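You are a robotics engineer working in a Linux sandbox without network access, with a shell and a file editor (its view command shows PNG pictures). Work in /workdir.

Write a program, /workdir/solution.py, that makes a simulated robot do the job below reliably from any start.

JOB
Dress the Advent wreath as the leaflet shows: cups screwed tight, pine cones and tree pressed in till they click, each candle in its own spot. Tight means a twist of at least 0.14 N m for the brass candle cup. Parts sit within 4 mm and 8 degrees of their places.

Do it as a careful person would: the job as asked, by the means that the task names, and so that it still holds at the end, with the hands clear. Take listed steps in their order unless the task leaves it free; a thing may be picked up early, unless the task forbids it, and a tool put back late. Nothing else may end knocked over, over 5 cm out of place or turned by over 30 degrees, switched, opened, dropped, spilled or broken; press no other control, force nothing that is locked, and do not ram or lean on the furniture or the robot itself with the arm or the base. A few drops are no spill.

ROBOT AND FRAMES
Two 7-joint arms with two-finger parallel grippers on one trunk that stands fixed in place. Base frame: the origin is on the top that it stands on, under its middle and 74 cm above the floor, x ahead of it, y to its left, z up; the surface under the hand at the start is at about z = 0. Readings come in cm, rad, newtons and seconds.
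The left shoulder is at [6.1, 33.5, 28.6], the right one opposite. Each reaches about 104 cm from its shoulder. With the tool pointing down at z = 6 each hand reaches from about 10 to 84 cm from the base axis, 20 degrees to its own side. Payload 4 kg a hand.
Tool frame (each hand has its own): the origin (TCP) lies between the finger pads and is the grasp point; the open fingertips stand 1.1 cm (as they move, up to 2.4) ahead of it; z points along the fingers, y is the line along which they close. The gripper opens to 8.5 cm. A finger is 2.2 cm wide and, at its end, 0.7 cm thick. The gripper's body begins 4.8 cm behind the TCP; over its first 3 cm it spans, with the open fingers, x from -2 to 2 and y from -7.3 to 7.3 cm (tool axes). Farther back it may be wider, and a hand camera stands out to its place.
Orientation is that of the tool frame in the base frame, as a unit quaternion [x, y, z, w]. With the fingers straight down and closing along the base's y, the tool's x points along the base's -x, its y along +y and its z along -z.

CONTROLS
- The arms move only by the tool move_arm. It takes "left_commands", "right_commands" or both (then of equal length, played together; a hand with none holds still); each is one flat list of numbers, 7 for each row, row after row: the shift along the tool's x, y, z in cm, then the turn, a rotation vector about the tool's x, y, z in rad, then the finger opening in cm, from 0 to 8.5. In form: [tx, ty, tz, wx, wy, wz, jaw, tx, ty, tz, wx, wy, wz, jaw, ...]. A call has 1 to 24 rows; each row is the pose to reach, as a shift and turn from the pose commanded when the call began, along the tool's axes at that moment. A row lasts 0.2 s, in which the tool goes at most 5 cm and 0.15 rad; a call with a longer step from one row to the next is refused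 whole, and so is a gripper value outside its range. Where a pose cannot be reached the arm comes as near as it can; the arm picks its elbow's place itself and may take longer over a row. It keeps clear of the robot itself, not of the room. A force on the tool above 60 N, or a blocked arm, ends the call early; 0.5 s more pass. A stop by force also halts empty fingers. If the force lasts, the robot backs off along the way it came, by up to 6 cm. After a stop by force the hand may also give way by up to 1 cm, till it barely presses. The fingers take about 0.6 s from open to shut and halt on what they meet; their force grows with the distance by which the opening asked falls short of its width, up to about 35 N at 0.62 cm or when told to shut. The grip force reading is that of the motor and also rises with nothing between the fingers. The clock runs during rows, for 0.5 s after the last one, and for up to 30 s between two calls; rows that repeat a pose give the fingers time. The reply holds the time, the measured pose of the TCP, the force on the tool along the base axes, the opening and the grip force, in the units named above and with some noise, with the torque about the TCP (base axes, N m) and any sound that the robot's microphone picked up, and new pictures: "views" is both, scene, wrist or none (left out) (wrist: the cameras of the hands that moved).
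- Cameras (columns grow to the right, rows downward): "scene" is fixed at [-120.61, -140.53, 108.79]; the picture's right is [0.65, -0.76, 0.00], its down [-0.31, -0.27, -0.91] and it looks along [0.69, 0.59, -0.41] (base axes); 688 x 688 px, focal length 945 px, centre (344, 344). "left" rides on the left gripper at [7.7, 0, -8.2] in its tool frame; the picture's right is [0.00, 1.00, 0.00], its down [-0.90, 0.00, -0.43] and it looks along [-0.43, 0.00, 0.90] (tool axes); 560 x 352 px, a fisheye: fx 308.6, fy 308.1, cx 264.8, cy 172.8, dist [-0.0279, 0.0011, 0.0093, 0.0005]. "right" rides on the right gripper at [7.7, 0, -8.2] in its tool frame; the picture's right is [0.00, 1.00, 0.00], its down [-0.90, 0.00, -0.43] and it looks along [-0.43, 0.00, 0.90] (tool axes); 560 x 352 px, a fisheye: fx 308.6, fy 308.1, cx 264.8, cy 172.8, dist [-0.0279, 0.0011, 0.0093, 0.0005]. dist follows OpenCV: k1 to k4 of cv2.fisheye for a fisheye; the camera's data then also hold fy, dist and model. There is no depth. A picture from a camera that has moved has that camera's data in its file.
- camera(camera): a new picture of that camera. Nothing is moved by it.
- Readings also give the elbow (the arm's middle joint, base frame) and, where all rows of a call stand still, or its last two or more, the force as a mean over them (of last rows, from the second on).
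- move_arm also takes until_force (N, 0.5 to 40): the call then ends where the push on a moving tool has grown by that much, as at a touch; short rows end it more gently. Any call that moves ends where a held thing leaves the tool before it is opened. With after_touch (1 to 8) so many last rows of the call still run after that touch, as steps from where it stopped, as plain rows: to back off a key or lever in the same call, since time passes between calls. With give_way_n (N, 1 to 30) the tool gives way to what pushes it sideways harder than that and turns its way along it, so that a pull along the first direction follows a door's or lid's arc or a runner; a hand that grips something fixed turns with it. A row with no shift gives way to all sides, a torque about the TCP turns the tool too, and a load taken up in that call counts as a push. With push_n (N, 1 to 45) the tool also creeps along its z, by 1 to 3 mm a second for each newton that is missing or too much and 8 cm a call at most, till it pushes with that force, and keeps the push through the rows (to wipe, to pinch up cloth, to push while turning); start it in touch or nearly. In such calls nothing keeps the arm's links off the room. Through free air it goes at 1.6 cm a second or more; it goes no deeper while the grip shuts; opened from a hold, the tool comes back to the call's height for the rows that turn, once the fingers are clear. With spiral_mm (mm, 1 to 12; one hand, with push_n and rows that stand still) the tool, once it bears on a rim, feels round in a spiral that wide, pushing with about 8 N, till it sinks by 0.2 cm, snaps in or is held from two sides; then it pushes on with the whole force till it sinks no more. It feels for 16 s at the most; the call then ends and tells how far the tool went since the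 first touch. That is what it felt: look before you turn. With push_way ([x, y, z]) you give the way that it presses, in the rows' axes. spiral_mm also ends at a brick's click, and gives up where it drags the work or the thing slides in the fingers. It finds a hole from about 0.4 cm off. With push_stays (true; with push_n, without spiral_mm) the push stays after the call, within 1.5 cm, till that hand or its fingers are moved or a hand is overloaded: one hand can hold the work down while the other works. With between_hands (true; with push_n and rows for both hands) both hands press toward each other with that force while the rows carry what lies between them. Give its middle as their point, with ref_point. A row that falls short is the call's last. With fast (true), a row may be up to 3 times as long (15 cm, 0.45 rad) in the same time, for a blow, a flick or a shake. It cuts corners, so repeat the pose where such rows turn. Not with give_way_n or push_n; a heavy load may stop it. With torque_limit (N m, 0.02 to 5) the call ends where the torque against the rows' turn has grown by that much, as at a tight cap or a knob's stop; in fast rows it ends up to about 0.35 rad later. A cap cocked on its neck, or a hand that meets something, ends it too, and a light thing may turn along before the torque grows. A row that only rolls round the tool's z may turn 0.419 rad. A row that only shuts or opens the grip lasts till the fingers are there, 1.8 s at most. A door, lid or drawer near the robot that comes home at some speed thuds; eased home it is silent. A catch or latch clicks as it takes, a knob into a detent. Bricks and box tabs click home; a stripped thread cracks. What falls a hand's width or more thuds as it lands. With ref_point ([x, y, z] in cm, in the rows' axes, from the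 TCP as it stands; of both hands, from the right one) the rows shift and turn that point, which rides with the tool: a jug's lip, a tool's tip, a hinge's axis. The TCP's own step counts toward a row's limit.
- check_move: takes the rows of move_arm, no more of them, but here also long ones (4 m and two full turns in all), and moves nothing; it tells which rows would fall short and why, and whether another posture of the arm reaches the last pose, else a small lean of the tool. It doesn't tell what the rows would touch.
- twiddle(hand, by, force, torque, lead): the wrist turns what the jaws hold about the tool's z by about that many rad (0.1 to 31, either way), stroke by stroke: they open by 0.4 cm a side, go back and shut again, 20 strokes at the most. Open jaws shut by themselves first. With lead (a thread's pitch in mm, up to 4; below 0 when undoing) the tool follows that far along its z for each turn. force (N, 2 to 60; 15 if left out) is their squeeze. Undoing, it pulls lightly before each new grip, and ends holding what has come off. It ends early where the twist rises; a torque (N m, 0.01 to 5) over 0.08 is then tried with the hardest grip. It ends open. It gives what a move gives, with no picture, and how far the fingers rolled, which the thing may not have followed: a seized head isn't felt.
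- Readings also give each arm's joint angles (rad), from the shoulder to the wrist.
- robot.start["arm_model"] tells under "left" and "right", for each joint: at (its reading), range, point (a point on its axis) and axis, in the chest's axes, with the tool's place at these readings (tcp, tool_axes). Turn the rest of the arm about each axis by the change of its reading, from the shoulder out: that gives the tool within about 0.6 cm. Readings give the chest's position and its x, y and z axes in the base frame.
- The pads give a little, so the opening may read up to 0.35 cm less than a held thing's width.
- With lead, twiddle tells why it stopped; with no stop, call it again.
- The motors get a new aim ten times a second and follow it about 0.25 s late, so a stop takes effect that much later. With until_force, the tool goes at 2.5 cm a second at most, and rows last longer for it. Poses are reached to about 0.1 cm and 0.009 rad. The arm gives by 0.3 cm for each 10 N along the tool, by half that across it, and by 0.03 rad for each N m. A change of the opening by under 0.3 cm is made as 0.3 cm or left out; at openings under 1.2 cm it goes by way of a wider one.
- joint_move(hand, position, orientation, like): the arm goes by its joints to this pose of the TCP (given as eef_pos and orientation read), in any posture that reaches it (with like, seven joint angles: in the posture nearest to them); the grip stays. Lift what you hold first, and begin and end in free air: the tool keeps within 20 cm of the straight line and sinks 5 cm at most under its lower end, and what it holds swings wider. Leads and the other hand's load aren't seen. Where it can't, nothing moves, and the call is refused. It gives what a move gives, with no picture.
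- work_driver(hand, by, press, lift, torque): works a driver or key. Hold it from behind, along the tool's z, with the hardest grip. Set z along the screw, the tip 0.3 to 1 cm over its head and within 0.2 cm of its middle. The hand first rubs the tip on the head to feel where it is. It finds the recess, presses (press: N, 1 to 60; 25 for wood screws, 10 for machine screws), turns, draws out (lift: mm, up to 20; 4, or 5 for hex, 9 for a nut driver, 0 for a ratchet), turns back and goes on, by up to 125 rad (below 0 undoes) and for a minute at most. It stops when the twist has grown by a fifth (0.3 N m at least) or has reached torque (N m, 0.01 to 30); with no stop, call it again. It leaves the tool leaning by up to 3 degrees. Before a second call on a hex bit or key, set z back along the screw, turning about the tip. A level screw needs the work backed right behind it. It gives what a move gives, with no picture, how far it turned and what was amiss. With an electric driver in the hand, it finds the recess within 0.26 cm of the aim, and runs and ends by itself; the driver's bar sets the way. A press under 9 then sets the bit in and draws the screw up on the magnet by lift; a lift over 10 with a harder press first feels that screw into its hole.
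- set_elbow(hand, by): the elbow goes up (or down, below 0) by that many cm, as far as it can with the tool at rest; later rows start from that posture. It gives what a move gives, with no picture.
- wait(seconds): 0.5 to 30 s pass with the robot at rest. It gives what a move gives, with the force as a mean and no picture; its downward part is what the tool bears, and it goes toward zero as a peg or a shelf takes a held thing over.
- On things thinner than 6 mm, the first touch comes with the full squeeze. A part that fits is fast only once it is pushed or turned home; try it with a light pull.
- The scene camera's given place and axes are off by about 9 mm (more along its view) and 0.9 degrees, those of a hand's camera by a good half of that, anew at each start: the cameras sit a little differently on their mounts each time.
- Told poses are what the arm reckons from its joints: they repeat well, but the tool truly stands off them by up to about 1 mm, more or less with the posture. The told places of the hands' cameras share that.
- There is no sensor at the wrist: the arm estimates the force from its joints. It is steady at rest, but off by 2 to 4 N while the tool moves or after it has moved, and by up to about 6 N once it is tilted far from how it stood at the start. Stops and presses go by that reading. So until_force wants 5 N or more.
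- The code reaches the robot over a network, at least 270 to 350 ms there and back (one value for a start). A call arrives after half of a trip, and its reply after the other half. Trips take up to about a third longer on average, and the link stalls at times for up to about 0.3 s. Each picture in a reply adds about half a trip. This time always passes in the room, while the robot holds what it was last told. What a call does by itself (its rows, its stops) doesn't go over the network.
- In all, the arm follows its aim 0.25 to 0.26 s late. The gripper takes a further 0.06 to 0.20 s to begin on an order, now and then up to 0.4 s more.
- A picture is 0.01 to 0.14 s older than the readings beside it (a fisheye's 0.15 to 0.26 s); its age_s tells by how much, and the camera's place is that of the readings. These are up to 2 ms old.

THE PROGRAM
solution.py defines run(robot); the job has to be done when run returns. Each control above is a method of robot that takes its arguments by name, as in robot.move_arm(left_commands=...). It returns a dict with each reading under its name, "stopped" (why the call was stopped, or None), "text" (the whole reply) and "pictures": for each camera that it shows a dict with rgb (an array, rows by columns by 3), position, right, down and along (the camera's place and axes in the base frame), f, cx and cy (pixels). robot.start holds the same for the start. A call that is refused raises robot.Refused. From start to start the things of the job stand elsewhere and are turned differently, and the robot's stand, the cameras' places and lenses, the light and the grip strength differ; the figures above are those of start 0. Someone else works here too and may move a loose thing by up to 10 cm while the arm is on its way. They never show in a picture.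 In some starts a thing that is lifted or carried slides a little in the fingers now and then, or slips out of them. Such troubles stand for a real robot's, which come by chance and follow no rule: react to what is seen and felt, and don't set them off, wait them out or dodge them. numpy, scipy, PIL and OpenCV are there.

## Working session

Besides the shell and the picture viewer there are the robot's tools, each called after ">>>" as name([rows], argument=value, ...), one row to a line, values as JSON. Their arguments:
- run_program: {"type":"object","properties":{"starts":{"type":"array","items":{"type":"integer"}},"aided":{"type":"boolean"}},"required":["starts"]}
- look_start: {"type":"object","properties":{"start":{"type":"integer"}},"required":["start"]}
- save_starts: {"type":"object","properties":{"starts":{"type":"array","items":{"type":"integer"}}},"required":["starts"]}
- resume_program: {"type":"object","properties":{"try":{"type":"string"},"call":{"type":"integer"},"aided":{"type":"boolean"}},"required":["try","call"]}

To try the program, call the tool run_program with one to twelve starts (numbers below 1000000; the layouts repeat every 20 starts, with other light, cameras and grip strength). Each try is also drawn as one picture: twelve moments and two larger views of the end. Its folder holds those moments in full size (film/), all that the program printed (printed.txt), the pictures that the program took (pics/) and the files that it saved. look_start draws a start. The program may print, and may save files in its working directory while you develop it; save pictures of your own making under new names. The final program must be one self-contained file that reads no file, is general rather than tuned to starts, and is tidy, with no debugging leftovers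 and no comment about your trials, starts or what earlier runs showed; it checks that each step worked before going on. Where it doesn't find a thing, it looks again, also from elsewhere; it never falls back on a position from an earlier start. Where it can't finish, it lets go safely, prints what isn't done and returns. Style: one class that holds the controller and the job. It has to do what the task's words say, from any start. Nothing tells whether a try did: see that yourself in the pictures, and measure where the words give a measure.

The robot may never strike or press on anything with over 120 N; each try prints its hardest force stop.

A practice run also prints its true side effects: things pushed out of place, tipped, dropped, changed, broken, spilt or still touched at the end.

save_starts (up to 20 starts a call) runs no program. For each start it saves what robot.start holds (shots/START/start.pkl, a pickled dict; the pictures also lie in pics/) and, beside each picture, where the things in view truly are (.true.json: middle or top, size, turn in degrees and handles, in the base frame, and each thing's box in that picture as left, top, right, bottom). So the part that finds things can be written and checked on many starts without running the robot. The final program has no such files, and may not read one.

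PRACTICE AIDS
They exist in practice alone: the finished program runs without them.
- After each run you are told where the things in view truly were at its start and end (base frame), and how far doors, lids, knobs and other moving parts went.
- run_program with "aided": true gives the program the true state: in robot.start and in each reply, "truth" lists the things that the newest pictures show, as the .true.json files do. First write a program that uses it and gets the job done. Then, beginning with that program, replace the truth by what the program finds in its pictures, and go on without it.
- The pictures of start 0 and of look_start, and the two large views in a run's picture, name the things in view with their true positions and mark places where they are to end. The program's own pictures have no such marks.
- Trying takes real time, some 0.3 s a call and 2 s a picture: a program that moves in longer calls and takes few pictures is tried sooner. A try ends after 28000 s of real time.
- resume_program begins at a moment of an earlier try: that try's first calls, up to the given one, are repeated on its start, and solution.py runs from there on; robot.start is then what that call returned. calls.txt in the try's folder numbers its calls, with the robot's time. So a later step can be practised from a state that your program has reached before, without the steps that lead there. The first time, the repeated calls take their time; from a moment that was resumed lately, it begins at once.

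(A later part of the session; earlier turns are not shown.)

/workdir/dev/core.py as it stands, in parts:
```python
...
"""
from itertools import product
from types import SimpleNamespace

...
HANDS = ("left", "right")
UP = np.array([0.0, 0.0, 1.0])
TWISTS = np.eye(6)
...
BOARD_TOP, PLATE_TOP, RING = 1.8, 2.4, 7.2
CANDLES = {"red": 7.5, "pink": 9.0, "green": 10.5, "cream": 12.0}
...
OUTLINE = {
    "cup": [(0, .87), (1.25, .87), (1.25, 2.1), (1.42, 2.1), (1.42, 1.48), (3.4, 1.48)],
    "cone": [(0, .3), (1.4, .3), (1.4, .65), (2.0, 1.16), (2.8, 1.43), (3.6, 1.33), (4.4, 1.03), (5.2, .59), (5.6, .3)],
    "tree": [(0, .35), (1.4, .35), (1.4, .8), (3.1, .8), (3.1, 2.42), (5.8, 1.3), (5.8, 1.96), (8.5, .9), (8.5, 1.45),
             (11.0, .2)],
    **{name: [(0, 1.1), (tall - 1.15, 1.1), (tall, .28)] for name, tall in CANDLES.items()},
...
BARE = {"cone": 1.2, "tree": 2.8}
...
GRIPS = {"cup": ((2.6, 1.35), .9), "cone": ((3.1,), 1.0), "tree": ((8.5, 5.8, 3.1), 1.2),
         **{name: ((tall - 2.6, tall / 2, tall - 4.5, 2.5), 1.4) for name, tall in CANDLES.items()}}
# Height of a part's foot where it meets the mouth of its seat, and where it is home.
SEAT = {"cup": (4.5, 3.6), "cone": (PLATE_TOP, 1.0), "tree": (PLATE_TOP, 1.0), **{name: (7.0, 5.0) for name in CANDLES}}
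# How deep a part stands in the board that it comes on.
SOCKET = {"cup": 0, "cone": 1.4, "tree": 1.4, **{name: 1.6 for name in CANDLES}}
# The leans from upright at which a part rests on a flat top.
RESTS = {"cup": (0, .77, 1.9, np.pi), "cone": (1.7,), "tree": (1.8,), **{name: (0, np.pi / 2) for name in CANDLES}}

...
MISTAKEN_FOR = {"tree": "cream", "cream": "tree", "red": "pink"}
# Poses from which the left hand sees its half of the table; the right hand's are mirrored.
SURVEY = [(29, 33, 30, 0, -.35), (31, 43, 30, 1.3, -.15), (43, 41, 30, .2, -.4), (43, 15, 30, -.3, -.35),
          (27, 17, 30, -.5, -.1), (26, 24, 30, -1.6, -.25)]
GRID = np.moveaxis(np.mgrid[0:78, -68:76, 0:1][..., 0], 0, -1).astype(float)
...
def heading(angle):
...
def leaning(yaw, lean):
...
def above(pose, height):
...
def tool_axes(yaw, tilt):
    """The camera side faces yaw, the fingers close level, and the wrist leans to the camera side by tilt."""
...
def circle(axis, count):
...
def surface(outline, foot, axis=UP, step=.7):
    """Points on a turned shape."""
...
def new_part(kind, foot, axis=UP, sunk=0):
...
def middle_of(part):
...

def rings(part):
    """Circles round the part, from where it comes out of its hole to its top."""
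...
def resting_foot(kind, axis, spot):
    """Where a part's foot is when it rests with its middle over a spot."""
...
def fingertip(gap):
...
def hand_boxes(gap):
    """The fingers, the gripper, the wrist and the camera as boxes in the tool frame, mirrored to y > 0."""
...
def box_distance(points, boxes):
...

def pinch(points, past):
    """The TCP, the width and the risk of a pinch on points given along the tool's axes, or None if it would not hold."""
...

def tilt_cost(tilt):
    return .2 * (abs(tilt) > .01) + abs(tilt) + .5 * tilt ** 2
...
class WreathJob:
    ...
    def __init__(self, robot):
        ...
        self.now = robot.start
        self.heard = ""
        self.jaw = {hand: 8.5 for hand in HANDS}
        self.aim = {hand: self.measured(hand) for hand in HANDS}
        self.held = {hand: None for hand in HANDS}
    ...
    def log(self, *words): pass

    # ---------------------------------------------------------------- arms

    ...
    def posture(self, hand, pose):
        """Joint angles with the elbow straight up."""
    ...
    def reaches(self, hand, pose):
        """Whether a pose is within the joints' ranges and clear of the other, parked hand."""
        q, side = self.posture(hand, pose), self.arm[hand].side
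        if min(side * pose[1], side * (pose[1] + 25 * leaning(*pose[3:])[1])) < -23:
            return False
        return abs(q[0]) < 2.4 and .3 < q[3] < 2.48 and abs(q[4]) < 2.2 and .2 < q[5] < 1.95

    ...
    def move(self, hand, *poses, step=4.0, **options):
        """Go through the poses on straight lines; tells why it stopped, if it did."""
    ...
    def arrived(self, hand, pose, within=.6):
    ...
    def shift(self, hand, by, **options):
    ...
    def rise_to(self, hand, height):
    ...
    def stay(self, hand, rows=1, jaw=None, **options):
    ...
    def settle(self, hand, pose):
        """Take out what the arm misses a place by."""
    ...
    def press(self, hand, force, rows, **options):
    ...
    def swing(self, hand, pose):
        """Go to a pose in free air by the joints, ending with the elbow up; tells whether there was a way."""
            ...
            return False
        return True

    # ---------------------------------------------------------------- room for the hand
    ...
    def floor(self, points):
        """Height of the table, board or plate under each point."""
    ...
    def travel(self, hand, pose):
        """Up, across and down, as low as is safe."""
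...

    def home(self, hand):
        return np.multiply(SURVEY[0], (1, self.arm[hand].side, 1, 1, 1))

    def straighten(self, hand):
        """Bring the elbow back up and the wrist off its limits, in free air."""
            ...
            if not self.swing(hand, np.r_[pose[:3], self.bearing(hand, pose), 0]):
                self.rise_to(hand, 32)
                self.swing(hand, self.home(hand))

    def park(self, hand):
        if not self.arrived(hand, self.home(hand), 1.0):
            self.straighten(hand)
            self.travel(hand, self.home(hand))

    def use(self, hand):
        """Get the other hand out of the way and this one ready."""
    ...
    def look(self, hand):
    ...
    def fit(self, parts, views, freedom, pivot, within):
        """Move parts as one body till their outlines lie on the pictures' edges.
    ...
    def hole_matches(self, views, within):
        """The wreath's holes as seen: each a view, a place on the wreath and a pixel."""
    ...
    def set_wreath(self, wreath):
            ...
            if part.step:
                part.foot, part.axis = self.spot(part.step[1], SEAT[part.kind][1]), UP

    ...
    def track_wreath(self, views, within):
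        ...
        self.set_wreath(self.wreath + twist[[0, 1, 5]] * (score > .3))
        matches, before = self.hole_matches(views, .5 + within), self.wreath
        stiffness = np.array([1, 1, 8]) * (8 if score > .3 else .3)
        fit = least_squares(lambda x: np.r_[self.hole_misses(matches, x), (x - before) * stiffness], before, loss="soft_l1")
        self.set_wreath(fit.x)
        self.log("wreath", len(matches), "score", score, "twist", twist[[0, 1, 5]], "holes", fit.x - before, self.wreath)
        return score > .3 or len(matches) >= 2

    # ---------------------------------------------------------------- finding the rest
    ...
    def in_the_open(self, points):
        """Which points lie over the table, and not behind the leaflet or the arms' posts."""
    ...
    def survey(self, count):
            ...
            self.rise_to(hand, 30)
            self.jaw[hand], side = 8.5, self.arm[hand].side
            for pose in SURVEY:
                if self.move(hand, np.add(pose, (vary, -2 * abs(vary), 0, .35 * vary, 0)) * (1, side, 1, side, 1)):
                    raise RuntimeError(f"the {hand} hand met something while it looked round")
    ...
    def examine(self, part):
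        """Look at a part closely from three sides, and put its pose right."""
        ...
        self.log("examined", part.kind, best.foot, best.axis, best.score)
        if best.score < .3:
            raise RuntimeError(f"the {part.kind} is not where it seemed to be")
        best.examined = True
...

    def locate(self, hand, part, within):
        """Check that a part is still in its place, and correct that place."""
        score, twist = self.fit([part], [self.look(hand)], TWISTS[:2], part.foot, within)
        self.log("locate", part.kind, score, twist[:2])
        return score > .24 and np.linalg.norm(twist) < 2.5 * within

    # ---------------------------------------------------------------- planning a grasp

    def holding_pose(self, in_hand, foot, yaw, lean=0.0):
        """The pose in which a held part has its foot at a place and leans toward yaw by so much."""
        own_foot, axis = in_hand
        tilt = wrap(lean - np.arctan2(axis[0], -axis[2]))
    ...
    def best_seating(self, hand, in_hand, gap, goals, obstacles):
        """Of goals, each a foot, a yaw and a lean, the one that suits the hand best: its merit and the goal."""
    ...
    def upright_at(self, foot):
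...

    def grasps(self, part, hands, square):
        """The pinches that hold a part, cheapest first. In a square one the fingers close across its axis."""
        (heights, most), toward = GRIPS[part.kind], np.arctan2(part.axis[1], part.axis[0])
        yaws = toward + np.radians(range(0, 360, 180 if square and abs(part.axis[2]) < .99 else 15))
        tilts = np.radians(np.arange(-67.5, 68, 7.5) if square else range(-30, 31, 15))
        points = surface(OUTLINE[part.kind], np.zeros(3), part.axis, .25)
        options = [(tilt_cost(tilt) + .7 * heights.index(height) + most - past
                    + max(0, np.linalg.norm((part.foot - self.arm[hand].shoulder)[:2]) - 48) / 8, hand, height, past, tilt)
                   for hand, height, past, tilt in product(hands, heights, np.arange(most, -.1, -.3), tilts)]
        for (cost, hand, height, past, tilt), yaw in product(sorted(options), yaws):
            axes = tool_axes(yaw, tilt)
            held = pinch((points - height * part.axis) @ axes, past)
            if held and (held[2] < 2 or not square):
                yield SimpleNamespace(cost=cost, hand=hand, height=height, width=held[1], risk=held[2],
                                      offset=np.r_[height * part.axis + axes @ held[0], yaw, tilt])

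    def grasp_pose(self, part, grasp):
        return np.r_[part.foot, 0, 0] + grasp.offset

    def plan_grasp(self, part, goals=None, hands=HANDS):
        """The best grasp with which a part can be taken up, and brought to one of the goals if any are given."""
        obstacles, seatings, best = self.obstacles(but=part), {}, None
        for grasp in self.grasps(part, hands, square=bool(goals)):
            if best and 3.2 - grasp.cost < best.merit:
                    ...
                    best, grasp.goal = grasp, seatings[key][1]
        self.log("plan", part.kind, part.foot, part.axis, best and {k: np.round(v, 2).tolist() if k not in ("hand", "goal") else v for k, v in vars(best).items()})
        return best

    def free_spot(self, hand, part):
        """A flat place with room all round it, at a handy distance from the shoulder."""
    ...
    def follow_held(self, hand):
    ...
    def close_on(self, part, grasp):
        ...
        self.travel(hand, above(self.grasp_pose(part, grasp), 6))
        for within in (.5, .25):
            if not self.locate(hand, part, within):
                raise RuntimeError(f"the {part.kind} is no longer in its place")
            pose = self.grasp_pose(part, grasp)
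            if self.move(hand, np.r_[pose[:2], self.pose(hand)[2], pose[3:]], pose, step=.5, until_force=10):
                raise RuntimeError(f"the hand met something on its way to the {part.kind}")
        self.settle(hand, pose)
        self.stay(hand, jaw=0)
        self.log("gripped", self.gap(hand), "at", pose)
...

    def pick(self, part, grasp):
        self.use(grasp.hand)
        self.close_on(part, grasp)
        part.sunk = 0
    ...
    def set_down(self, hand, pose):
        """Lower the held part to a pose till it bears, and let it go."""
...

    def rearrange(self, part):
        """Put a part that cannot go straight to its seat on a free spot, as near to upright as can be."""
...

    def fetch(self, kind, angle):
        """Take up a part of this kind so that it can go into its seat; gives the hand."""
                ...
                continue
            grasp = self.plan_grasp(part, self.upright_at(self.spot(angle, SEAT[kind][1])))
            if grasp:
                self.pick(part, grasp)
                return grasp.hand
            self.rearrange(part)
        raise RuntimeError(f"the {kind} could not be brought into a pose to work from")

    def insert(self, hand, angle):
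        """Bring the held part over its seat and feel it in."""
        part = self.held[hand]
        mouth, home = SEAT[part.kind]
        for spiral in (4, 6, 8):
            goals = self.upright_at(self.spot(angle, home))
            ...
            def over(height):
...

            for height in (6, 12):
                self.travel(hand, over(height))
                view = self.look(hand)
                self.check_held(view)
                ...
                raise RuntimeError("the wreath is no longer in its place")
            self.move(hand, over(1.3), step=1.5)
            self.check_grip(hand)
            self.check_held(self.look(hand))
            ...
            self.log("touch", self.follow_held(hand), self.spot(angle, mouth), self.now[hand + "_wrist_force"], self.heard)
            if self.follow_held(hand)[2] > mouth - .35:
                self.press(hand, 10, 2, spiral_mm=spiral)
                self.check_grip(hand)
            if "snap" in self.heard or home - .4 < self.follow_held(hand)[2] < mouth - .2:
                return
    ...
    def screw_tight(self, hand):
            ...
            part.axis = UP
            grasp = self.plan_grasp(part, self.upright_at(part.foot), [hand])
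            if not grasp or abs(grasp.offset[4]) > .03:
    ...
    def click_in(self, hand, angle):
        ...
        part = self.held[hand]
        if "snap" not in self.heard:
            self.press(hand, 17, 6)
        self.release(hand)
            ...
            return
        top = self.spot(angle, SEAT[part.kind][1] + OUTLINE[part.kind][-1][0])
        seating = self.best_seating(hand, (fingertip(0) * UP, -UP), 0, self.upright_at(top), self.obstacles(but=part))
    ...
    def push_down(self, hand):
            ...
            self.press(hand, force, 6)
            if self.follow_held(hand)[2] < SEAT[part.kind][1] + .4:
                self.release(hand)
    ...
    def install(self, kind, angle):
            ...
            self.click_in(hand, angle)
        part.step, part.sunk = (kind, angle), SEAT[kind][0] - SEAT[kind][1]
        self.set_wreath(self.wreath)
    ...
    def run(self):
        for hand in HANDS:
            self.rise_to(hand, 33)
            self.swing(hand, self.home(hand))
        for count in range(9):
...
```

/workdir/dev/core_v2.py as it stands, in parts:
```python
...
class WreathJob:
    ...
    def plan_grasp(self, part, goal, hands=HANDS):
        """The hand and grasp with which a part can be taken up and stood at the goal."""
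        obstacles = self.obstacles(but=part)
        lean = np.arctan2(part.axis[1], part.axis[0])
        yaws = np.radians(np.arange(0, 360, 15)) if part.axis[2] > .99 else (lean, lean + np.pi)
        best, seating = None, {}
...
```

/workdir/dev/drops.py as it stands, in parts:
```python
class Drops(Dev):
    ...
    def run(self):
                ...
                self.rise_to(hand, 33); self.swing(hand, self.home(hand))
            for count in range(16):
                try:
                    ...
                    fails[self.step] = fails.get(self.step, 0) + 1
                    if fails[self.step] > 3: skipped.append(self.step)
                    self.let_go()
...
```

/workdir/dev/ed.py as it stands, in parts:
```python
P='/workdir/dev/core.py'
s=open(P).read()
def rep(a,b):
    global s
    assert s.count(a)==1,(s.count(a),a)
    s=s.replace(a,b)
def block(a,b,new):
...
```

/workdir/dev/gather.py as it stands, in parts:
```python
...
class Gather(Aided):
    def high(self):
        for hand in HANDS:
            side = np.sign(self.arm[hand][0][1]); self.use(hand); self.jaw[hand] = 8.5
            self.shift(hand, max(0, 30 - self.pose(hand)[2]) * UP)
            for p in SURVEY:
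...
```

```bash
cd /workdir && cp dev/core.py dev/core_v4.py && cat > /tmp/e1.py <<'E'
import sys; sys.path.insert(0,'/workdir/dev')
import ed
from ed import rep,block,save
rep('from itertools import product\n','from functools import lru_cache\nfrom itertools import product\n')
block('# Height of a part\'s foot where it meets','# How deep a part stands','''# Height of a part's foot where it meets the mouth of its seat, where it is surely in, and where it is home.
MOUTH = {"cup": 4.5, "cone": PLATE_TOP, "tree": PLATE_TOP, **dict.fromkeys(CANDLES, 7.0)}
ENTERED = {"cup": 4.3, "cone": 1.8, "tree": 1.8, **dict.fromkeys(CANDLES, 6.4)}
HOME = {"cup": 3.6, "cone": 1.0, "tree": 1.0, **dict.fromkeys(CANDLES, 5.0)}
''')
rep('**{name: 1.6 for name in CANDLES}}','**dict.fromkeys(CANDLES, 1.6)}')
rep('**{name: (0, np.pi / 2) for name in CANDLES}}','**dict.fromkeys(CANDLES, (0, np.pi / 2))}')
rep('"cup": (0, .77, 1.9, np.pi)','"cup": (0, .77, 1.9)')
rep('''# Poses from which the left hand sees its half of the table; the right hand's are mirrored.
''','''# Poses in which the left hand waits, and from which it sees its half of the table; the right hand's are mirrored.
PARK = (25, 46, 33, .6, 0)
''')
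block('def pinch(points, past):','def tilt_cost','''@lru_cache(maxsize=None)
def leaning_shape(kind, lean):
    return surface(OUTLINE[kind], np.zeros(3), leaning(0, lean), .25)


@lru_cache(maxsize=None)
def pinch(kind, lean, height, past, yaw, tilt):
    """The TCP, the width and the risk of a pinch on a part that leans toward x, or None if it would not hold."""
    axes, aim = tool_axes(yaw, tilt), height * leaning(0, lean)
    points = (leaning_shape(kind, lean) - aim) @ axes
    inset = np.minimum(1.1 - np.abs(points[:, 0]), past - points[:, 2])
    within, y = inset > .25, points[:, 1]
    if within.sum() < 10 or np.ptp(y[inset > -.2]) > min(np.ptp(y[within]) + .2, 6.2):
        return None
    low, high = y[within].min(), y[within].max()
    one, other = within & (y < low + .04), within & (y > high - .04)
    tcp, width = np.array([0, (low + high) / 2, past - fingertip(high - low)]), high - low
    slant = cKDTree(points[one, ::2]).query(points[other, ::2])[0].min() / width
    if slant > .45 or box_distance(points - tcp, hand_boxes(width + .3)) < 0:
        return None
    shallow = max(0, .85 - min(inset[one].max(), inset[other].max()))
    return aim + axes @ tcp, width, 4 * slant + 5 * shallow + .6 * max(0, width - 3)


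''')
rep('''        q, side = self.posture(hand, pose), self.arm[hand].side
        if min(side * pose[1], side * (pose[1] + 25 * leaning(*pose[3:])[1])) < -23:
            return False
''','''        tips_wrist_camera = pose[:3] + [(0, 0, 0), (0, 0, -25), (10.5, 0, -10)] @ tool_axes(*pose[3:]).T
        if (self.arm[hand].side * tips_wrist_camera[:, 1] < (-23, -23, -31)).any():
            return False
        q = self.posture(hand, pose)
''')
block('    def home(self, hand):','    def straighten','''    def mirrored(self, hand, pose):
        return np.multiply(pose, (1, self.arm[hand].side, 1, self.arm[hand].side, 1))

''')
rep('''                self.rise_to(hand, 32)
                self.swing(hand, self.home(hand))''','''                self.rise_to(hand, 32)
                self.swing(hand, self.mirrored(hand, SURVEY[0]))''')
rep('''        if not self.arrived(hand, self.home(hand), 1.0):
            self.straighten(hand)
            self.travel(hand, self.home(hand))''','''        if not self.arrived(hand, self.mirrored(hand, PARK), 1.0):
            self.straighten(hand)
            self.travel(hand, self.mirrored(hand, PARK))''')
rep('''            self.rise_to(hand, 33)
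            self.swing(hand, self.home(hand))''','''            self.rise_to(hand, 33)
            self.swing(hand, self.mirrored(hand, SURVEY[0]))''')
rep('''            self.jaw[hand], side = 8.5, self.arm[hand].side
''','''            self.jaw[hand] = 8.5
''')
rep('np.add(pose, (vary, -2 * abs(vary), 0, .35 * vary, 0)) * (1, side, 1, side, 1)):','self.mirrored(hand, np.add(pose, (vary, -2 * abs(vary), 0, .35 * vary, 0)))):')
rep('self.spot(part.step[1], SEAT[part.kind][1]), UP','self.spot(part.step[1], HOME[part.kind]), UP')
rep('''        matches, before = self.hole_matches(views, .5 + within), self.wreath
''','''        matches, before = self.hole_matches(views, .5 + within), self.wreath
        if score <= .3 and len(matches) < 2:
            self.log("wreath unseen", len(matches), score)
            return False
''')
rep('        return score > .3 or len(matches) >= 2\n','        return True\n')
rep('        if best.score < .3:\n','        if best.score < .23:\n')
block('    def locate(self, hand, part, within):','    # ------','''    def locate(self, hand, part, within):
        """Correct a part's place if it is seen well; tells whether it is still there."""
        seen = new_part(part.kind, part.foot, part.axis, part.sunk)
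        score, twist = self.fit([seen], [self.look(hand)], TWISTS[:2], part.foot, within)
        self.log("locate", part.kind, score, twist[:2])
        near = np.linalg.norm(twist) < 2.5 * within
        if near and score > .24:
            part.foot = seen.foot
        return near and score > .11

''')
block('    def grasps(self, part, hands, square):','    def grasp_pose','''    def grasps(self, part, hands, square):
        """The pinches that hold a part, cheapest first. In a square one the fingers close across its axis."""
        (heights, most), toward = GRIPS[part.kind], np.arctan2(part.axis[1], part.axis[0])
        lean, turned = round(lean_of(part), 3), Rotation.from_rotvec(toward * UP).as_matrix()
        yaws = np.radians(range(0, 360, 180 if square and abs(part.axis[2]) < .99 else 15))
        tilts = np.radians(np.arange(-67.5, 68, 7.5) if square else range(-30, 31, 15))
        options = [(tilt_cost(tilt) + .7 * heights.index(height) + most - past
                    + max(0, np.linalg.norm((part.foot - self.arm[hand].shoulder)[:2]) - 48) / 8, hand, height, past, tilt)
                   for hand, height, past, tilt in product(hands, heights, np.arange(most, -.1, -.3), tilts)]
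        for (cost, hand, height, past, tilt), yaw in product(sorted(options), yaws):
            held = pinch(part.kind, lean, height, past, yaw, tilt)
            if held and held[2] < (2 if square else 4):
                yield SimpleNamespace(cost=cost, hand=hand, height=height, width=held[1], risk=held[2],
                                      offset=np.r_[turned @ held[0], toward + yaw, tilt])

''')
rep('''def rings(part):''','''def lean_of(part):
    return np.arccos(np.clip(part.axis[2], -1, 1))


def rings(part):''')
rep('''    def plan_grasp(self, part, goals=None, hands=HANDS):
        """The best grasp with which a part can be taken up, and brought to one of the goals if any are given."""
        obstacles, seatings, best = self.obstacles(but=part), {}, None
''','''    def plan_grasp(self, part, obstacles, goals=None, hands=HANDS, seatings=None):
        """The best grasp with which a part can be taken up, and brought to one of the goals if any are given."""
        seatings, best = {} if seatings is None else seatings, None
''')
s=ed.s; i=s.index('        self.log("plan", part.kind'); j=s.index('\n',i); ed.s=s[:i]+s[j+1:]
block('    def free_spot(self, hand, part):','    # ------','''    def seat_goals(self, part, angle):
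        """The part upright in its seat. One that is pressed in from the top need not be held all the way down."""
        return self.upright_at(self.spot(angle, (ENTERED if part.kind in BARE and lean_of(part) > .3 else HOME)[part.kind]))

    def free_spots(self, obstacles):
        """Flat places well apart, with room all round them and at a handy distance from a shoulder."""
        points = GRID[self.in_the_open(GRID[..., None, :] + 9 * circle(UP, 8)).all(axis=2)]
        points[:, 2] = self.floor(points)
        level = (self.floor(points[:, None] + 6.5 * circle(UP, 12)) == points[:, 2:]).all(axis=1)
        room = cKDTree(obstacles[:, :2]).query(points[:, :2])[0]
        reach = np.min([np.linalg.norm((points - arm.shoulder)[:, :2], axis=1) for arm in self.arm.values()], axis=0)
        merit = np.minimum(room, 11) - np.abs(reach - 42) / 4 - points[:, 2] / 2 - 20 * (~level | (points[:, 2] == PLATE_TOP))
        spots = []
        while len(spots) < 2 or len(spots) < 6 and merit.max() > 2:
            spots.append(points[merit.argmax()])
            merit[np.linalg.norm(points - spots[-1], axis=1) < 8] = -99
        return spots

    def stopovers(self, part, lean, angle, obstacles):
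        """Goals on free spots, at a lean at which the part rests, that bring it nearer to its seat."""
        rated, seatings = [], {}
        for spot, yaw in product(self.free_spots(obstacles), np.radians(range(0, 360, 30))):
            there = new_part(part.kind, resting_foot(part.kind, leaning(yaw, lean), spot), leaning(yaw, lean))
            onward = self.plan_grasp(there, obstacles, self.seat_goals(there, angle), seatings=seatings) if lean else None
            if onward or lean < lean_of(part) - .3:
                rated.append((onward.merit if onward else -9, there.foot, yaw))
        best = max((merit for merit, _, _ in rated), default=0)
        return [goal for merit, foot, yaw in rated if merit > best - 1 for goal in ((foot, yaw, lean), (foot, yaw + np.pi, -lean))]

''')
rep('''        for within in (.5, .25):
            if not self.locate(hand, part, within):
                raise RuntimeError(f"the {part.kind} is no longer in its place")
            pose = self.grasp_pose(part, grasp)
            if self.move(hand, np.r_[pose[:2], self.pose(hand)[2], pose[3:]], pose, step=.5, until_force=10):
                raise RuntimeError(f"the hand met something on its way to the {part.kind}")
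        self.settle(hand, pose)
''','''        if not self.locate(hand, part, .5):
            raise RuntimeError(f"the {part.kind} is no longer in its place")
        pose = self.grasp_pose(part, grasp)
        if self.move(hand, np.r_[pose[:2], self.pose(hand)[2], pose[3:]], pose, step=.5, until_force=10):
            raise RuntimeError(f"the hand met something on its way to the {part.kind}")
        self.locate(hand, part, .25)
        pose = self.grasp_pose(part, grasp)
        self.settle(hand, pose)
''')
rep('''    def pick(self, part, grasp):
''','''    def pick(self, part, grasp):
        self.log("plan", part.kind, part.foot, part.axis, {k: np.round(v, 2).tolist() if k not in ("hand", "goal") else v for k, v in vars(grasp).items()})
''')
block('    def rearrange(self, part):','    def fetch','''    def touch_top(self, hand, point, obstacles):
        """Come down on a point with shut fingers; tells whether something was felt there."""
        tip = (fingertip(0) * UP, -UP)
        goals = [(point, yaw, lean) for yaw in np.radians(range(0, 360, 15)) for lean in (0, -.4, .4)]
        seating = self.best_seating(hand, (tip[0], -UP), 0, goals, obstacles)
        if not seating:
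            return False
        pose = self.holding_pose(tip, *seating[1])
        self.travel(hand, above(pose, 3))
        self.stay(hand, jaw=0)
        return bool(self.move(hand, above(pose, -.6), step=.2, until_force=6))

    def drag(self, part, obstacles):
        """Shift a part that no grasp can get at, with shut fingers on top of it, to where there is more room."""
        points, near = surface(OUTLINE[part.kind], part.foot, part.axis, .4), cKDTree(obstacles)
        ways = [heading(yaw) for yaw in np.radians(range(0, 360, 20))]
        room = [sum(np.minimum(near.query(points + far * way)[0], 1.5).mean() for far in (1, 2, 3)) for way in ways]
        way = ways[np.argmax(room + self.chance.normal(0, .1, len(ways)))]
        aim = middle_of(part) + self.chance.normal(0, .8) * part.axis
        top = points[np.argmax(points[:, 2] - .3 * np.linalg.norm(points - aim, axis=1))]
        hand = HANDS[int(top[1] < 0)]
        self.use(hand)
        self.log("drag", part.kind, top, way)
        if self.touch_top(hand, top, obstacles):
            self.shift(hand, -.15 * UP)
            self.shift(hand, 3.5 * way, step=.4, until_force=9)
        self.shift(hand, 5 * UP, step=2.0)
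        part.examined = False

    def rearrange(self, part, angle, obstacles):
        """Bring a part that cannot go straight to its seat into a better pose."""
        loose = self.plan_grasp(part, obstacles)
        if not loose:
            return self.drag(part, obstacles)
        for lean in RESTS[part.kind]:
            goals = self.stopovers(part, lean, angle, obstacles)
            grasp = goals and self.plan_grasp(part, obstacles, goals)
            self.log("stopovers", lean, len(goals), bool(grasp))
            if grasp:
                self.pick(part, grasp)
                return self.set_down(grasp.hand, self.holding_pose(part.in_hand, *grasp.goal))
        self.pick(part, loose)
        hand, (own_foot, axis), tilt = loose.hand, part.in_hand, loose.offset[4]
        poses = []
        for spot, turn in product(self.free_spots(obstacles), np.arange(-1.6, 1.7, .2)):
            bearing = self.bearing(hand, spot)
            axes = tool_axes(bearing + turn, tilt)
            pose = np.r_[resting_foot(part.kind, axes @ axis, spot) - axes @ own_foot, bearing + turn, tilt]
            ease = self.ease(hand, pose, loose.width + .7, obstacles, 4)
            if ease is not None:
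                poses.append((ease - abs(heading(bearing) @ axes @ axis) - np.linalg.norm(spot - part.foot) / 40, pose))
        return self.set_down(hand, max(poses, key=lambda pair: pair[0], default=(0, part.origin))[1])

''')
rep('''            grasp = self.plan_grasp(part, self.upright_at(self.spot(angle, SEAT[kind][1])))
''','''            obstacles = self.obstacles(but=part)
            grasp = self.plan_grasp(part, obstacles, self.seat_goals(part, angle))
''')
rep('            self.rearrange(part)\n','            self.rearrange(part, angle, obstacles)\n')
rep('        mouth, home = SEAT[part.kind]\n','        mouth, home = MOUTH[part.kind], HOME[part.kind]\n')
rep('''            for height in (6, 12):
                self.travel(hand, over(height))
''','''            for pose in (over(6), *(np.r_[self.spot(angle, max(z, over(8)[2])), yaw, 0] for z in (18, 25))):
                self.travel(hand, pose)
''')
rep('''            self.move(hand, over(1.3), step=1.5)
''','''            if not self.arrived(hand, over(6), 2.0):
                self.travel(hand, over(6))
            self.move(hand, over(1.3), step=1.5)
''')
rep('if self.follow_held(hand)[2] > mouth - .35:','if self.follow_held(hand)[2] > ENTERED[part.kind] - .15:')
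rep('''home - .4 < self.follow_held(hand)[2] < mouth - .2:''','''home - .4 < self.follow_held(hand)[2] < ENTERED[part.kind]:''')
rep('grasp = self.plan_grasp(part, self.upright_at(part.foot), [hand])','grasp = self.plan_grasp(part, self.obstacles(but=part), self.upright_at(part.foot), [hand])')
block('        top = self.spot(angle, SEAT[part.kind][1]','        if "snap" not in self.heard:\n            raise','''        top = self.spot(angle, HOME[part.kind] + OUTLINE[part.kind][-1][0])
        if self.touch_top(hand, top, self.obstacles(but=part)):
            for force in (20, 30, 44):
                if "snap" in self.heard or self.press(hand, force, 6) or not self.arrived(hand, top + fingertip(0) * UP, 1.5):
                    break
        self.shift(hand, 4 * UP, step=2.0)
''')
rep('< SEAT[part.kind][1] + .4:','< HOME[part.kind] + .4:')
rep('SEAT[kind][0] - SEAT[kind][1]','MOUTH[kind] - HOME[kind]')
rep('        self.heard = ""\n        self.jaw =','        self.heard = ""\n        self.chance = np.random.default_rng(0)\n        self.jaw =')
save()
E
python3 /tmp/e1.py && grep -n "SEAT\|self.home(" dev/core.py; sed -i 's/self.home(hand)/self.mirrored(hand, SURVEY[0])/' dev/drops.py
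```

```text
(no output)
```

```bash
cd /workdir && python3 - <<'E'
import sys; sys.path.insert(0,'/workdir/dev')
from ed import rep,save
rep('''        tip = (fingertip(0) * UP, -UP)
''','''        tip = fingertip(0) * UP, -UP
''')
rep('self.best_seating(hand, (tip[0], -UP), 0, goals, obstacles)','self.best_seating(hand, tip, 0, goals, obstacles)')
save()
E
cat > /tmp/p1.py <<'E'
import sys,re; sys.path.insert(0,'/workdir/dev')
from off import *
def sim(J,part,angle):
    """ideal outcomes; returns chain text"""
    out=[]
    def pick(p,g):
        pose=J.grasp_pose(p,g); ax=tool_axes(*pose[3:]); p.in_hand=((p.foot-pose[:3])@ax,p.axis@ax); p.origin=pose
        out.append(f"{g.hand[0]} h{g.height} t{np.degrees(pose[4]):.0f} r{g.risk:.1f} m{g.merit:.1f}")
    def down(hand,pose):
        ax=tool_axes(*pose[3:]); part.foot=pose[:3]+ax@part.in_hand[0]; part.axis=ax@part.in_hand[1]
        l=lean_of(part); l2=min((*RESTS[part.kind],),key=lambda r:abs(r-l)); part.axis=leaning(np.arctan2(part.axis[1],part.axis[0]),l2)
        m=middle_of(part); m[2]=J.floor(m[None])[0]; part.foot=resting_foot(part.kind,part.axis,m)
        out.append(f"->t{np.degrees(pose[4]):.0f} ({m[0]:.0f},{m[1]:.0f}) lean{np.degrees(l):.0f} |")
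    class Stop(Exception): pass
    def drag(p,o): out.append('DRAG'); raise Stop
    J.pick,J.set_down,J.drag=pick,down,drag
    try:
        for _ in range(4):
            ob=J.obstacles(but=part); g=J.plan_grasp(part,ob,J.seat_goals(part,angle))
            if g:
                pick(part,g); out.append(f"SEAT t{np.degrees(J.holding_pose(part.in_hand,*g.goal)[4]):.0f}"); break
            J.rearrange(part,angle,ob)
        else: out.append('FAIL')
    except Stop: pass
    return ' '.join(out)
if __name__=='__main__':
  for run in sys.argv[1:]:
    run=glob.glob(f'/workdir/runs/{run}')[0]; fresh=False; step=None
    for l in open(run+'/log.txt'):
        if 'DROP' in l or 'LOST' in l: fresh=True
        m=re.search(r"STEP \('(\w+)', (\w+)\)",l)
        if m: step=(m[1],eval(m[2]))
        m=re.match(r'\[(\d+) \d+\] examined (\w+) \[(.*?)\] \[(.*?)\] (\S+)',l)
        if m and fresh:
            fresh=False; J,V,v=at_call(run,int(m[1])); p=new_part(m[2],np.array(m[3].split(),float),np.array(m[4].split(),float)); p.axis/=np.linalg.norm(p.axis)
            J.parts=[q for q in J.parts if not(q.kind==p.kind and np.linalg.norm(middle_of(q)-middle_of(p))<2)]+[p]
            t=time.time(); mid=middle_of(p); l0=lean(p); r=sim(J,p,step[1]); print(run[-2:],m[1],step,mid[:2].round(),f'lean {l0:.0f}:',r,f'{time.time()-t:.0f}s',flush=True)
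E
(timeout 550 python3 /tmp/p1.py 014_start41 014_start42 014_start43 014_start45 > /tmp/a.txt 2>&1 &  timeout 550 python3 /tmp/p1.py 014_start46 014_start47 014_start48 014_start49 > /tmp/b.txt 2>&1; wait); cat /tmp/a.txt /tmp/b.txt
```

```text
41 262 ('tree', None) [30.  4.] lean 101: r h8.5 t38 r0.0 m-2.5 SEAT t-63 5s
41 463 ('cone', 90) [50. -9.] lean 102: r h3.1 t0 r0.2 m2.3 ->t-5 (53,-21) lean97 | r h3.1 t-45 r0.9 m-3.0 SEAT t52 30s
42 244 ('tree', None) [34. 12.] lean 100: l h5.8 t0 r0.7 m1.2 ->t3 (51,-15) lean103 | r h8.5 t38 r0.2 m-1.2 SEAT t-66 76s
42 436 ('cone', 180) [40. -6.] lean 0: r h3.1 t0 r0.0 m1.7 SEAT t0 6s
42 557 ('red', 45) [31. 17.] lean 1: l h4.9 t0 r0.1 m2.8 SEAT t0 3s
43 131 ('cup', 135) [27. -9.] lean 48: l h2.6 t-22 r0.3 m-0.1 SEAT t26 2s
43 275 ('tree', None) [39. 29.] lean 101: l h8.5 t38 r0.0 m-1.5 SEAT t-64 8s
43 365 ('cone', 90) [36. -9.] lean 62: r h3.1 t0 r3.6 m-1.6 ->t0 (52,-9) lean62 | r h3.1 t-45 r0.9 m-2.9 SEAT t52 31s
43 409 ('cone', 90) [ 34. -10.] lean 105: r h3.1 t-30 r3.1 m-3.6 ->t-30 (52,-9) lean105 | r h3.1 t-45 r0.9 m-2.8 SEAT t52 32s
45 109 ('cup', 45) [35.  8.] lean 179: l h2.6 t7 r0.7 m-0.6 ->t-62 (56,-22) lean109 | r h1.35 t45 r0.7 m-3.6 SEAT t-64 143s
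45 186 ('cup', 45) [ 55. -44.] lean 178: r h1.35 t45 r0.7 m-0.9 ->t-28 (56,-22) lean109 | r h1.35 t-68 r0.7 m-2.6 SEAT t41 68s
45 489 ('tree', None) [43. 41.] lean 101: l h8.5 t30 r0.0 m-1.6 SEAT t-71 5s
45 565 ('cone', 90) [37.  3.] lean 58: r h3.1 t0 r3.7 m-2.7 ->t0 (56,-14) lean58 | r h3.1 t-38 r0.8 m-3.0 SEAT t60 32s
45 818 ('green', 225) [35. 25.] lean 51: l h7.9 t0 r0.2 m-0.1 SEAT t51 19s
46 240 ('cup', 225) [35. -1.] lean 45: r h2.6 t0 r1.8 m0.4 ->t0 (50,-12) lean45 | r h2.6 t-30 r0.2 m0.8 SEAT t14 54s
46 287 ('cup', 225) [33. -3.] lean 45: l h2.6 t-15 r0.2 m0.2 SEAT t30 4s
46 375 ('tree', None) [50. 24.] lean 100: DRAG 3s
46 621 ('cone', 0) [ 27. -10.] lean 103: l h3.1 t15 r0.1 m2.2 ->t15 (50,-12) lean103 | l h3.1 t45 r2.0 m-8.1 SEAT t-52 30s
46 1403 ('cone', 270) [58.  4.] lean 102: l h3.1 t0 r0.2 m0.9 ->t4 (50,-12) lean97 | l h3.1 t-38 r0.8 m-4.4 SEAT t60 30s
47 105 ('cup', 45) [30.  3.] lean 48: r h2.6 t45 r0.2 m0.6 SEAT t-3 5s
47 629 ('tree', None) [35. 37.] lean 101: l h3.1 t22 r1.4 m-3.9 ->t20 (53,-22) lean103 | r h8.5 t38 r0.2 m-2.1 SEAT t-66 64s
47 762 ('cone', 90) [38. -1.] lean 92: r h3.1 t0 r3.5 m-3.5 ->t0 (52,-14) lean92 | r h3.1 t-45 r0.9 m-2.0 SEAT t52 31s
48 159 ('cup', 315) [27. -8.] lean 48: l h2.6 t-22 r0.3 m-0.6 SEAT t26 2s
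48 311 ('tree', None) [31. 10.] lean 48: l h8.5 t0 r0.0 m0.5 SEAT t48 16s
48 517 ('cone', 270) [34.  2.] lean 93: DRAG 5s
48 675 ('red', 45) [29.  6.] lean 90: DRAG 11s
49 133 ('cup', 135) [37.  1.] lean 108: r h1.35 t0 r0.8 m1.1 ->t0 (54,-8) lean108 | r h1.35 t-53 r0.7 m-3.7 SEAT t56 59s
49 187 ('cup', 135) [37.  5.] lean 179: l h1.35 t38 r0.8 m-0.7 ->t-33 (55,-24) lean109 | r h1.35 t45 r0.7 m-3.3 SEAT t-64 156s
49 651 ('tree', None) [35.  8.] lean 0: l h8.5 t0 r0.0 m3.1 SEAT t0 0s
49 809 ('cone', 270) [ 26. -16.] lean 103: l h3.1 t-53 r1.0 m-3.0 SEAT t51 2s
```

```bash
cd /workdir && cat > /tmp/e2.py <<'E'
import sys; sys.path.insert(0,'/workdir/dev')
import ed
from ed import rep,block,save
block('    def stopovers(self, part, lean, angle, obstacles):','    # ------','''    def plan_stopover(self, part, angle, obstacles):
        """The best grasp that brings a part to rest on a free spot, in a pose that is nearer to its seat."""
        plans, spots, seatings = [], self.free_spots(obstacles), {}
        for lean in RESTS[part.kind]:
            rated = []
            for spot, yaw in product(spots, np.radians(range(0, 360, 30))):
                there = new_part(part.kind, resting_foot(part.kind, leaning(yaw, lean), spot), leaning(yaw, lean))
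                onward = lean and self.plan_grasp(there, obstacles, self.seat_goals(there, angle), seatings=seatings)
                if onward or lean < lean_of(part) - .3:
                    rated.append((onward.merit if onward else -9 * bool(lean), there.foot, yaw))
            best = max((merit for merit, _, _ in rated), default=0)
            goals = [goal for merit, foot, yaw in rated if merit > best - 1
                     for goal in ((foot, yaw, lean), (foot, yaw + np.pi, -lean))]
            grasp = goals and self.plan_grasp(part, obstacles, goals)
            self.log("stopovers", lean, len(goals), best, grasp and grasp.merit)
            if grasp:
                grasp.merit = min(grasp.merit, best)
                plans.append(grasp)
                if grasp.merit > -1:
                    break
        return max(plans, key=lambda grasp: grasp.merit, default=None)

''')
block('    def rearrange(self, part, angle, obstacles):','    def insert','''    def clear_away(self, part, grasp, obstacles):
        """Lift a part out of a tight place and lay it on a free spot, across the arm's line."""
        self.pick(part, grasp)
        hand, (own_foot, axis), tilt = grasp.hand, part.in_hand, grasp.offset[4]
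        poses = []
        for spot, turn in product(self.free_spots(obstacles), np.arange(-1.6, 1.7, .2)):
            bearing = self.bearing(hand, spot)
            axes = tool_axes(bearing + turn, tilt)
            pose = np.r_[resting_foot(part.kind, axes @ axis, spot) - axes @ own_foot, bearing + turn, tilt]
            ease = self.ease(hand, pose, grasp.width + .7, obstacles, 4)
            if ease is not None:
                poses.append((ease - abs(heading(bearing) @ axes @ axis) - np.linalg.norm(spot - part.foot) / 40, pose))
        self.set_down(hand, max(poses, key=lambda pair: pair[0], default=(0, part.origin))[1])

    def fetch(self, kind, angle):
        """Take up a part of this kind so that it can go into its seat, turning it over first if need be."""
        for _ in range(5):
            loose = [part for part in self.parts if part.kind == kind and not part.step]
            if not loose:
                raise RuntimeError(f"no loose {kind} is to be seen")
            part = min(loose, key=lambda part: (part.axis[2] > .99, np.linalg.norm(part.foot[:2] - self.wreath[:2])))
            if not part.examined:
                part = self.examine(part)
            obstacles = self.obstacles(but=part)
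            direct = self.plan_grasp(part, obstacles, self.seat_goals(part, angle))
            anyhow = direct or self.plan_grasp(part, obstacles)
            hard = anyhow and (not direct or direct.merit < -2 and lean_of(part) > .3)
            stopover = hard and self.plan_stopover(part, angle, obstacles)
            if stopover and (not direct or stopover.merit > direct.merit + 1.5):
                self.pick(part, stopover)
                self.set_down(stopover.hand, self.holding_pose(part.in_hand, *stopover.goal))
            elif direct:
                self.pick(part, direct)
                return direct.hand
            elif anyhow:
                self.clear_away(part, anyhow, obstacles)
            else:
                self.drag(part, obstacles)
        raise RuntimeError(f"the {kind} could not be brought into a pose to work from")

''')
rep('''        best.examined = True
        self.parts.append(best)
''','''        best.examined = True
        self.parts.append(best)
        return best
''')
rep('"""Look at a part closely from three sides, and put its pose right."""','"""Look at a part closely from three sides; gives it as it is seen there."""')
save()
E
python3 /tmp/e2.py; python3 - <<'E'
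s=open('/tmp/p1.py').read()
i=s.index('    try:\n        for _ in range(4)'); j=s.index('    except Stop')
s=s[:i]+'''    J.examine=lambda p:p; part.examined=True; held=[]
    pk=pick
    def pick2(p,g): pk(p,g); held[:]=[g]
    J.pick=pick2; others=J.parts
    for q in J.parts:
        if q.kind==part.kind and q is not part and not q.step: q.step=('x',0)
    try:
        J.fetch(part.kind,angle); out.append(f"SEAT t{np.degrees(J.holding_pose(part.in_hand,*held[0].goal)[4]):.0f}")
    except RuntimeError: out.append('FAIL')
'''+s[j:]
open('/tmp/p1.py','w').write(s)
E
(timeout 570 python3 /tmp/p1.py 014_start45 014_start41 > /tmp/a.txt 2>&1 &  timeout 570 python3 /tmp/p1.py 014_start49 014_start46 > /tmp/b.txt 2>&1; wait); cat /tmp/a.txt /tmp/b.txt
```

```text
45 109 ('cup', 45) [35.  8.] lean 179: l h2.6 t7 r0.7 m-2.6 ->t-62 (56,-22) lean109 | r h1.35 t-22 r0.7 m-0.9 ->t42 (53,-38) lean44 | r h2.6 t-7 r0.2 m0.6 SEAT t37 170s
45 186 ('cup', 45) [ 55. -44.] lean 178: r h1.35 t45 r0.7 m-2.6 ->t-28 (56,-22) lean109 | r h1.35 t45 r0.7 m-0.7 ->t-20 (55,-12) lean44 | r h2.6 t30 r0.2 m0.4 SEAT t-14 98s
45 489 ('tree', None) [43. 41.] lean 101: l h8.5 t30 r0.0 m-1.6 SEAT t-71 7s
45 565 ('cone', 90) [37.  3.] lean 58: r h3.1 t0 r3.7 m-2.7 ->t0 (56,-14) lean58 | r h3.1 t-38 r0.8 m-3.0 SEAT t60 57s
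45 818 ('green', 225) [35. 25.] lean 51: l h7.9 t0 r0.2 m-0.1 SEAT t51 20s
41 262 ('tree', None) [30.  4.] lean 101: r h8.5 t38 r0.0 m-2.5 SEAT t-63 75s
41 463 ('cone', 90) [50. -9.] lean 102: r h3.1 t0 r0.2 m-2.3 ->t-5 (53,-21) lean97 | r h3.1 t-45 r0.9 m-3.0 SEAT t52 61s
49 133 ('cup', 135) [37.  1.] lean 108: r h1.35 t0 r0.8 m1.1 ->t0 (54,-8) lean108 | r h1.35 t-30 r0.7 m-1.2 ->t35 (55,-32) lean44 | r h2.6 t30 r0.2 m0.9 SEAT t-14 117s
49 187 ('cup', 135) [37.  5.] lean 179: l h1.35 t38 r0.8 m-2.7 ->t-33 (55,-24) lean109 | r h1.35 t45 r0.7 m-0.6 ->t-20 (54,-8) lean44 | r h2.6 t30 r0.2 m0.3 SEAT t-14 186s
49 651 ('tree', None) [35.  8.] lean 0: l h8.5 t0 r0.0 m3.1 SEAT t0 0s
49 809 ('cone', 270) [ 26. -16.] lean 103: l h3.1 t-53 r1.0 m-3.0 SEAT t51 28s
46 240 ('cup', 225) [35. -1.] lean 45: r h2.6 t0 r1.8 m0.4 ->t0 (50,-12) lean45 | r h2.6 t-30 r0.2 m0.8 SEAT t14 58s
46 287 ('cup', 225) [33. -3.] lean 45: l h2.6 t-15 r0.2 m0.2 SEAT t30 4s
46 375 ('tree', None) [50. 24.] lean 100: DRAG 3s
46 621 ('cone', 0) [ 27. -10.] lean 103: l h3.1 t15 r0.1 m2.2 ->t15 (50,-12) lean103 | r h3.1 t0 r0.2 m-2.7 ->t0 (40,-23) lean97 | r h3.1 t45 r0.9 m-3.2 SEAT t-52 87s
46 1403 ('cone', 270) [58.  4.] lean 102: l h3.1 t0 r0.2 m-4.1 ->t4 (50,-12) lean97 | l h3.1 t-38 r0.8 m-4.4 SEAT t60 58s
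```

```bash
cd /workdir && sed -i 's/if fails\[self.step\] > 3/if fails[self.step] > 3/; s/range(16)/range(13)/' dev/drops.py && ./mk hooks drops
```

```text
(no output)
```

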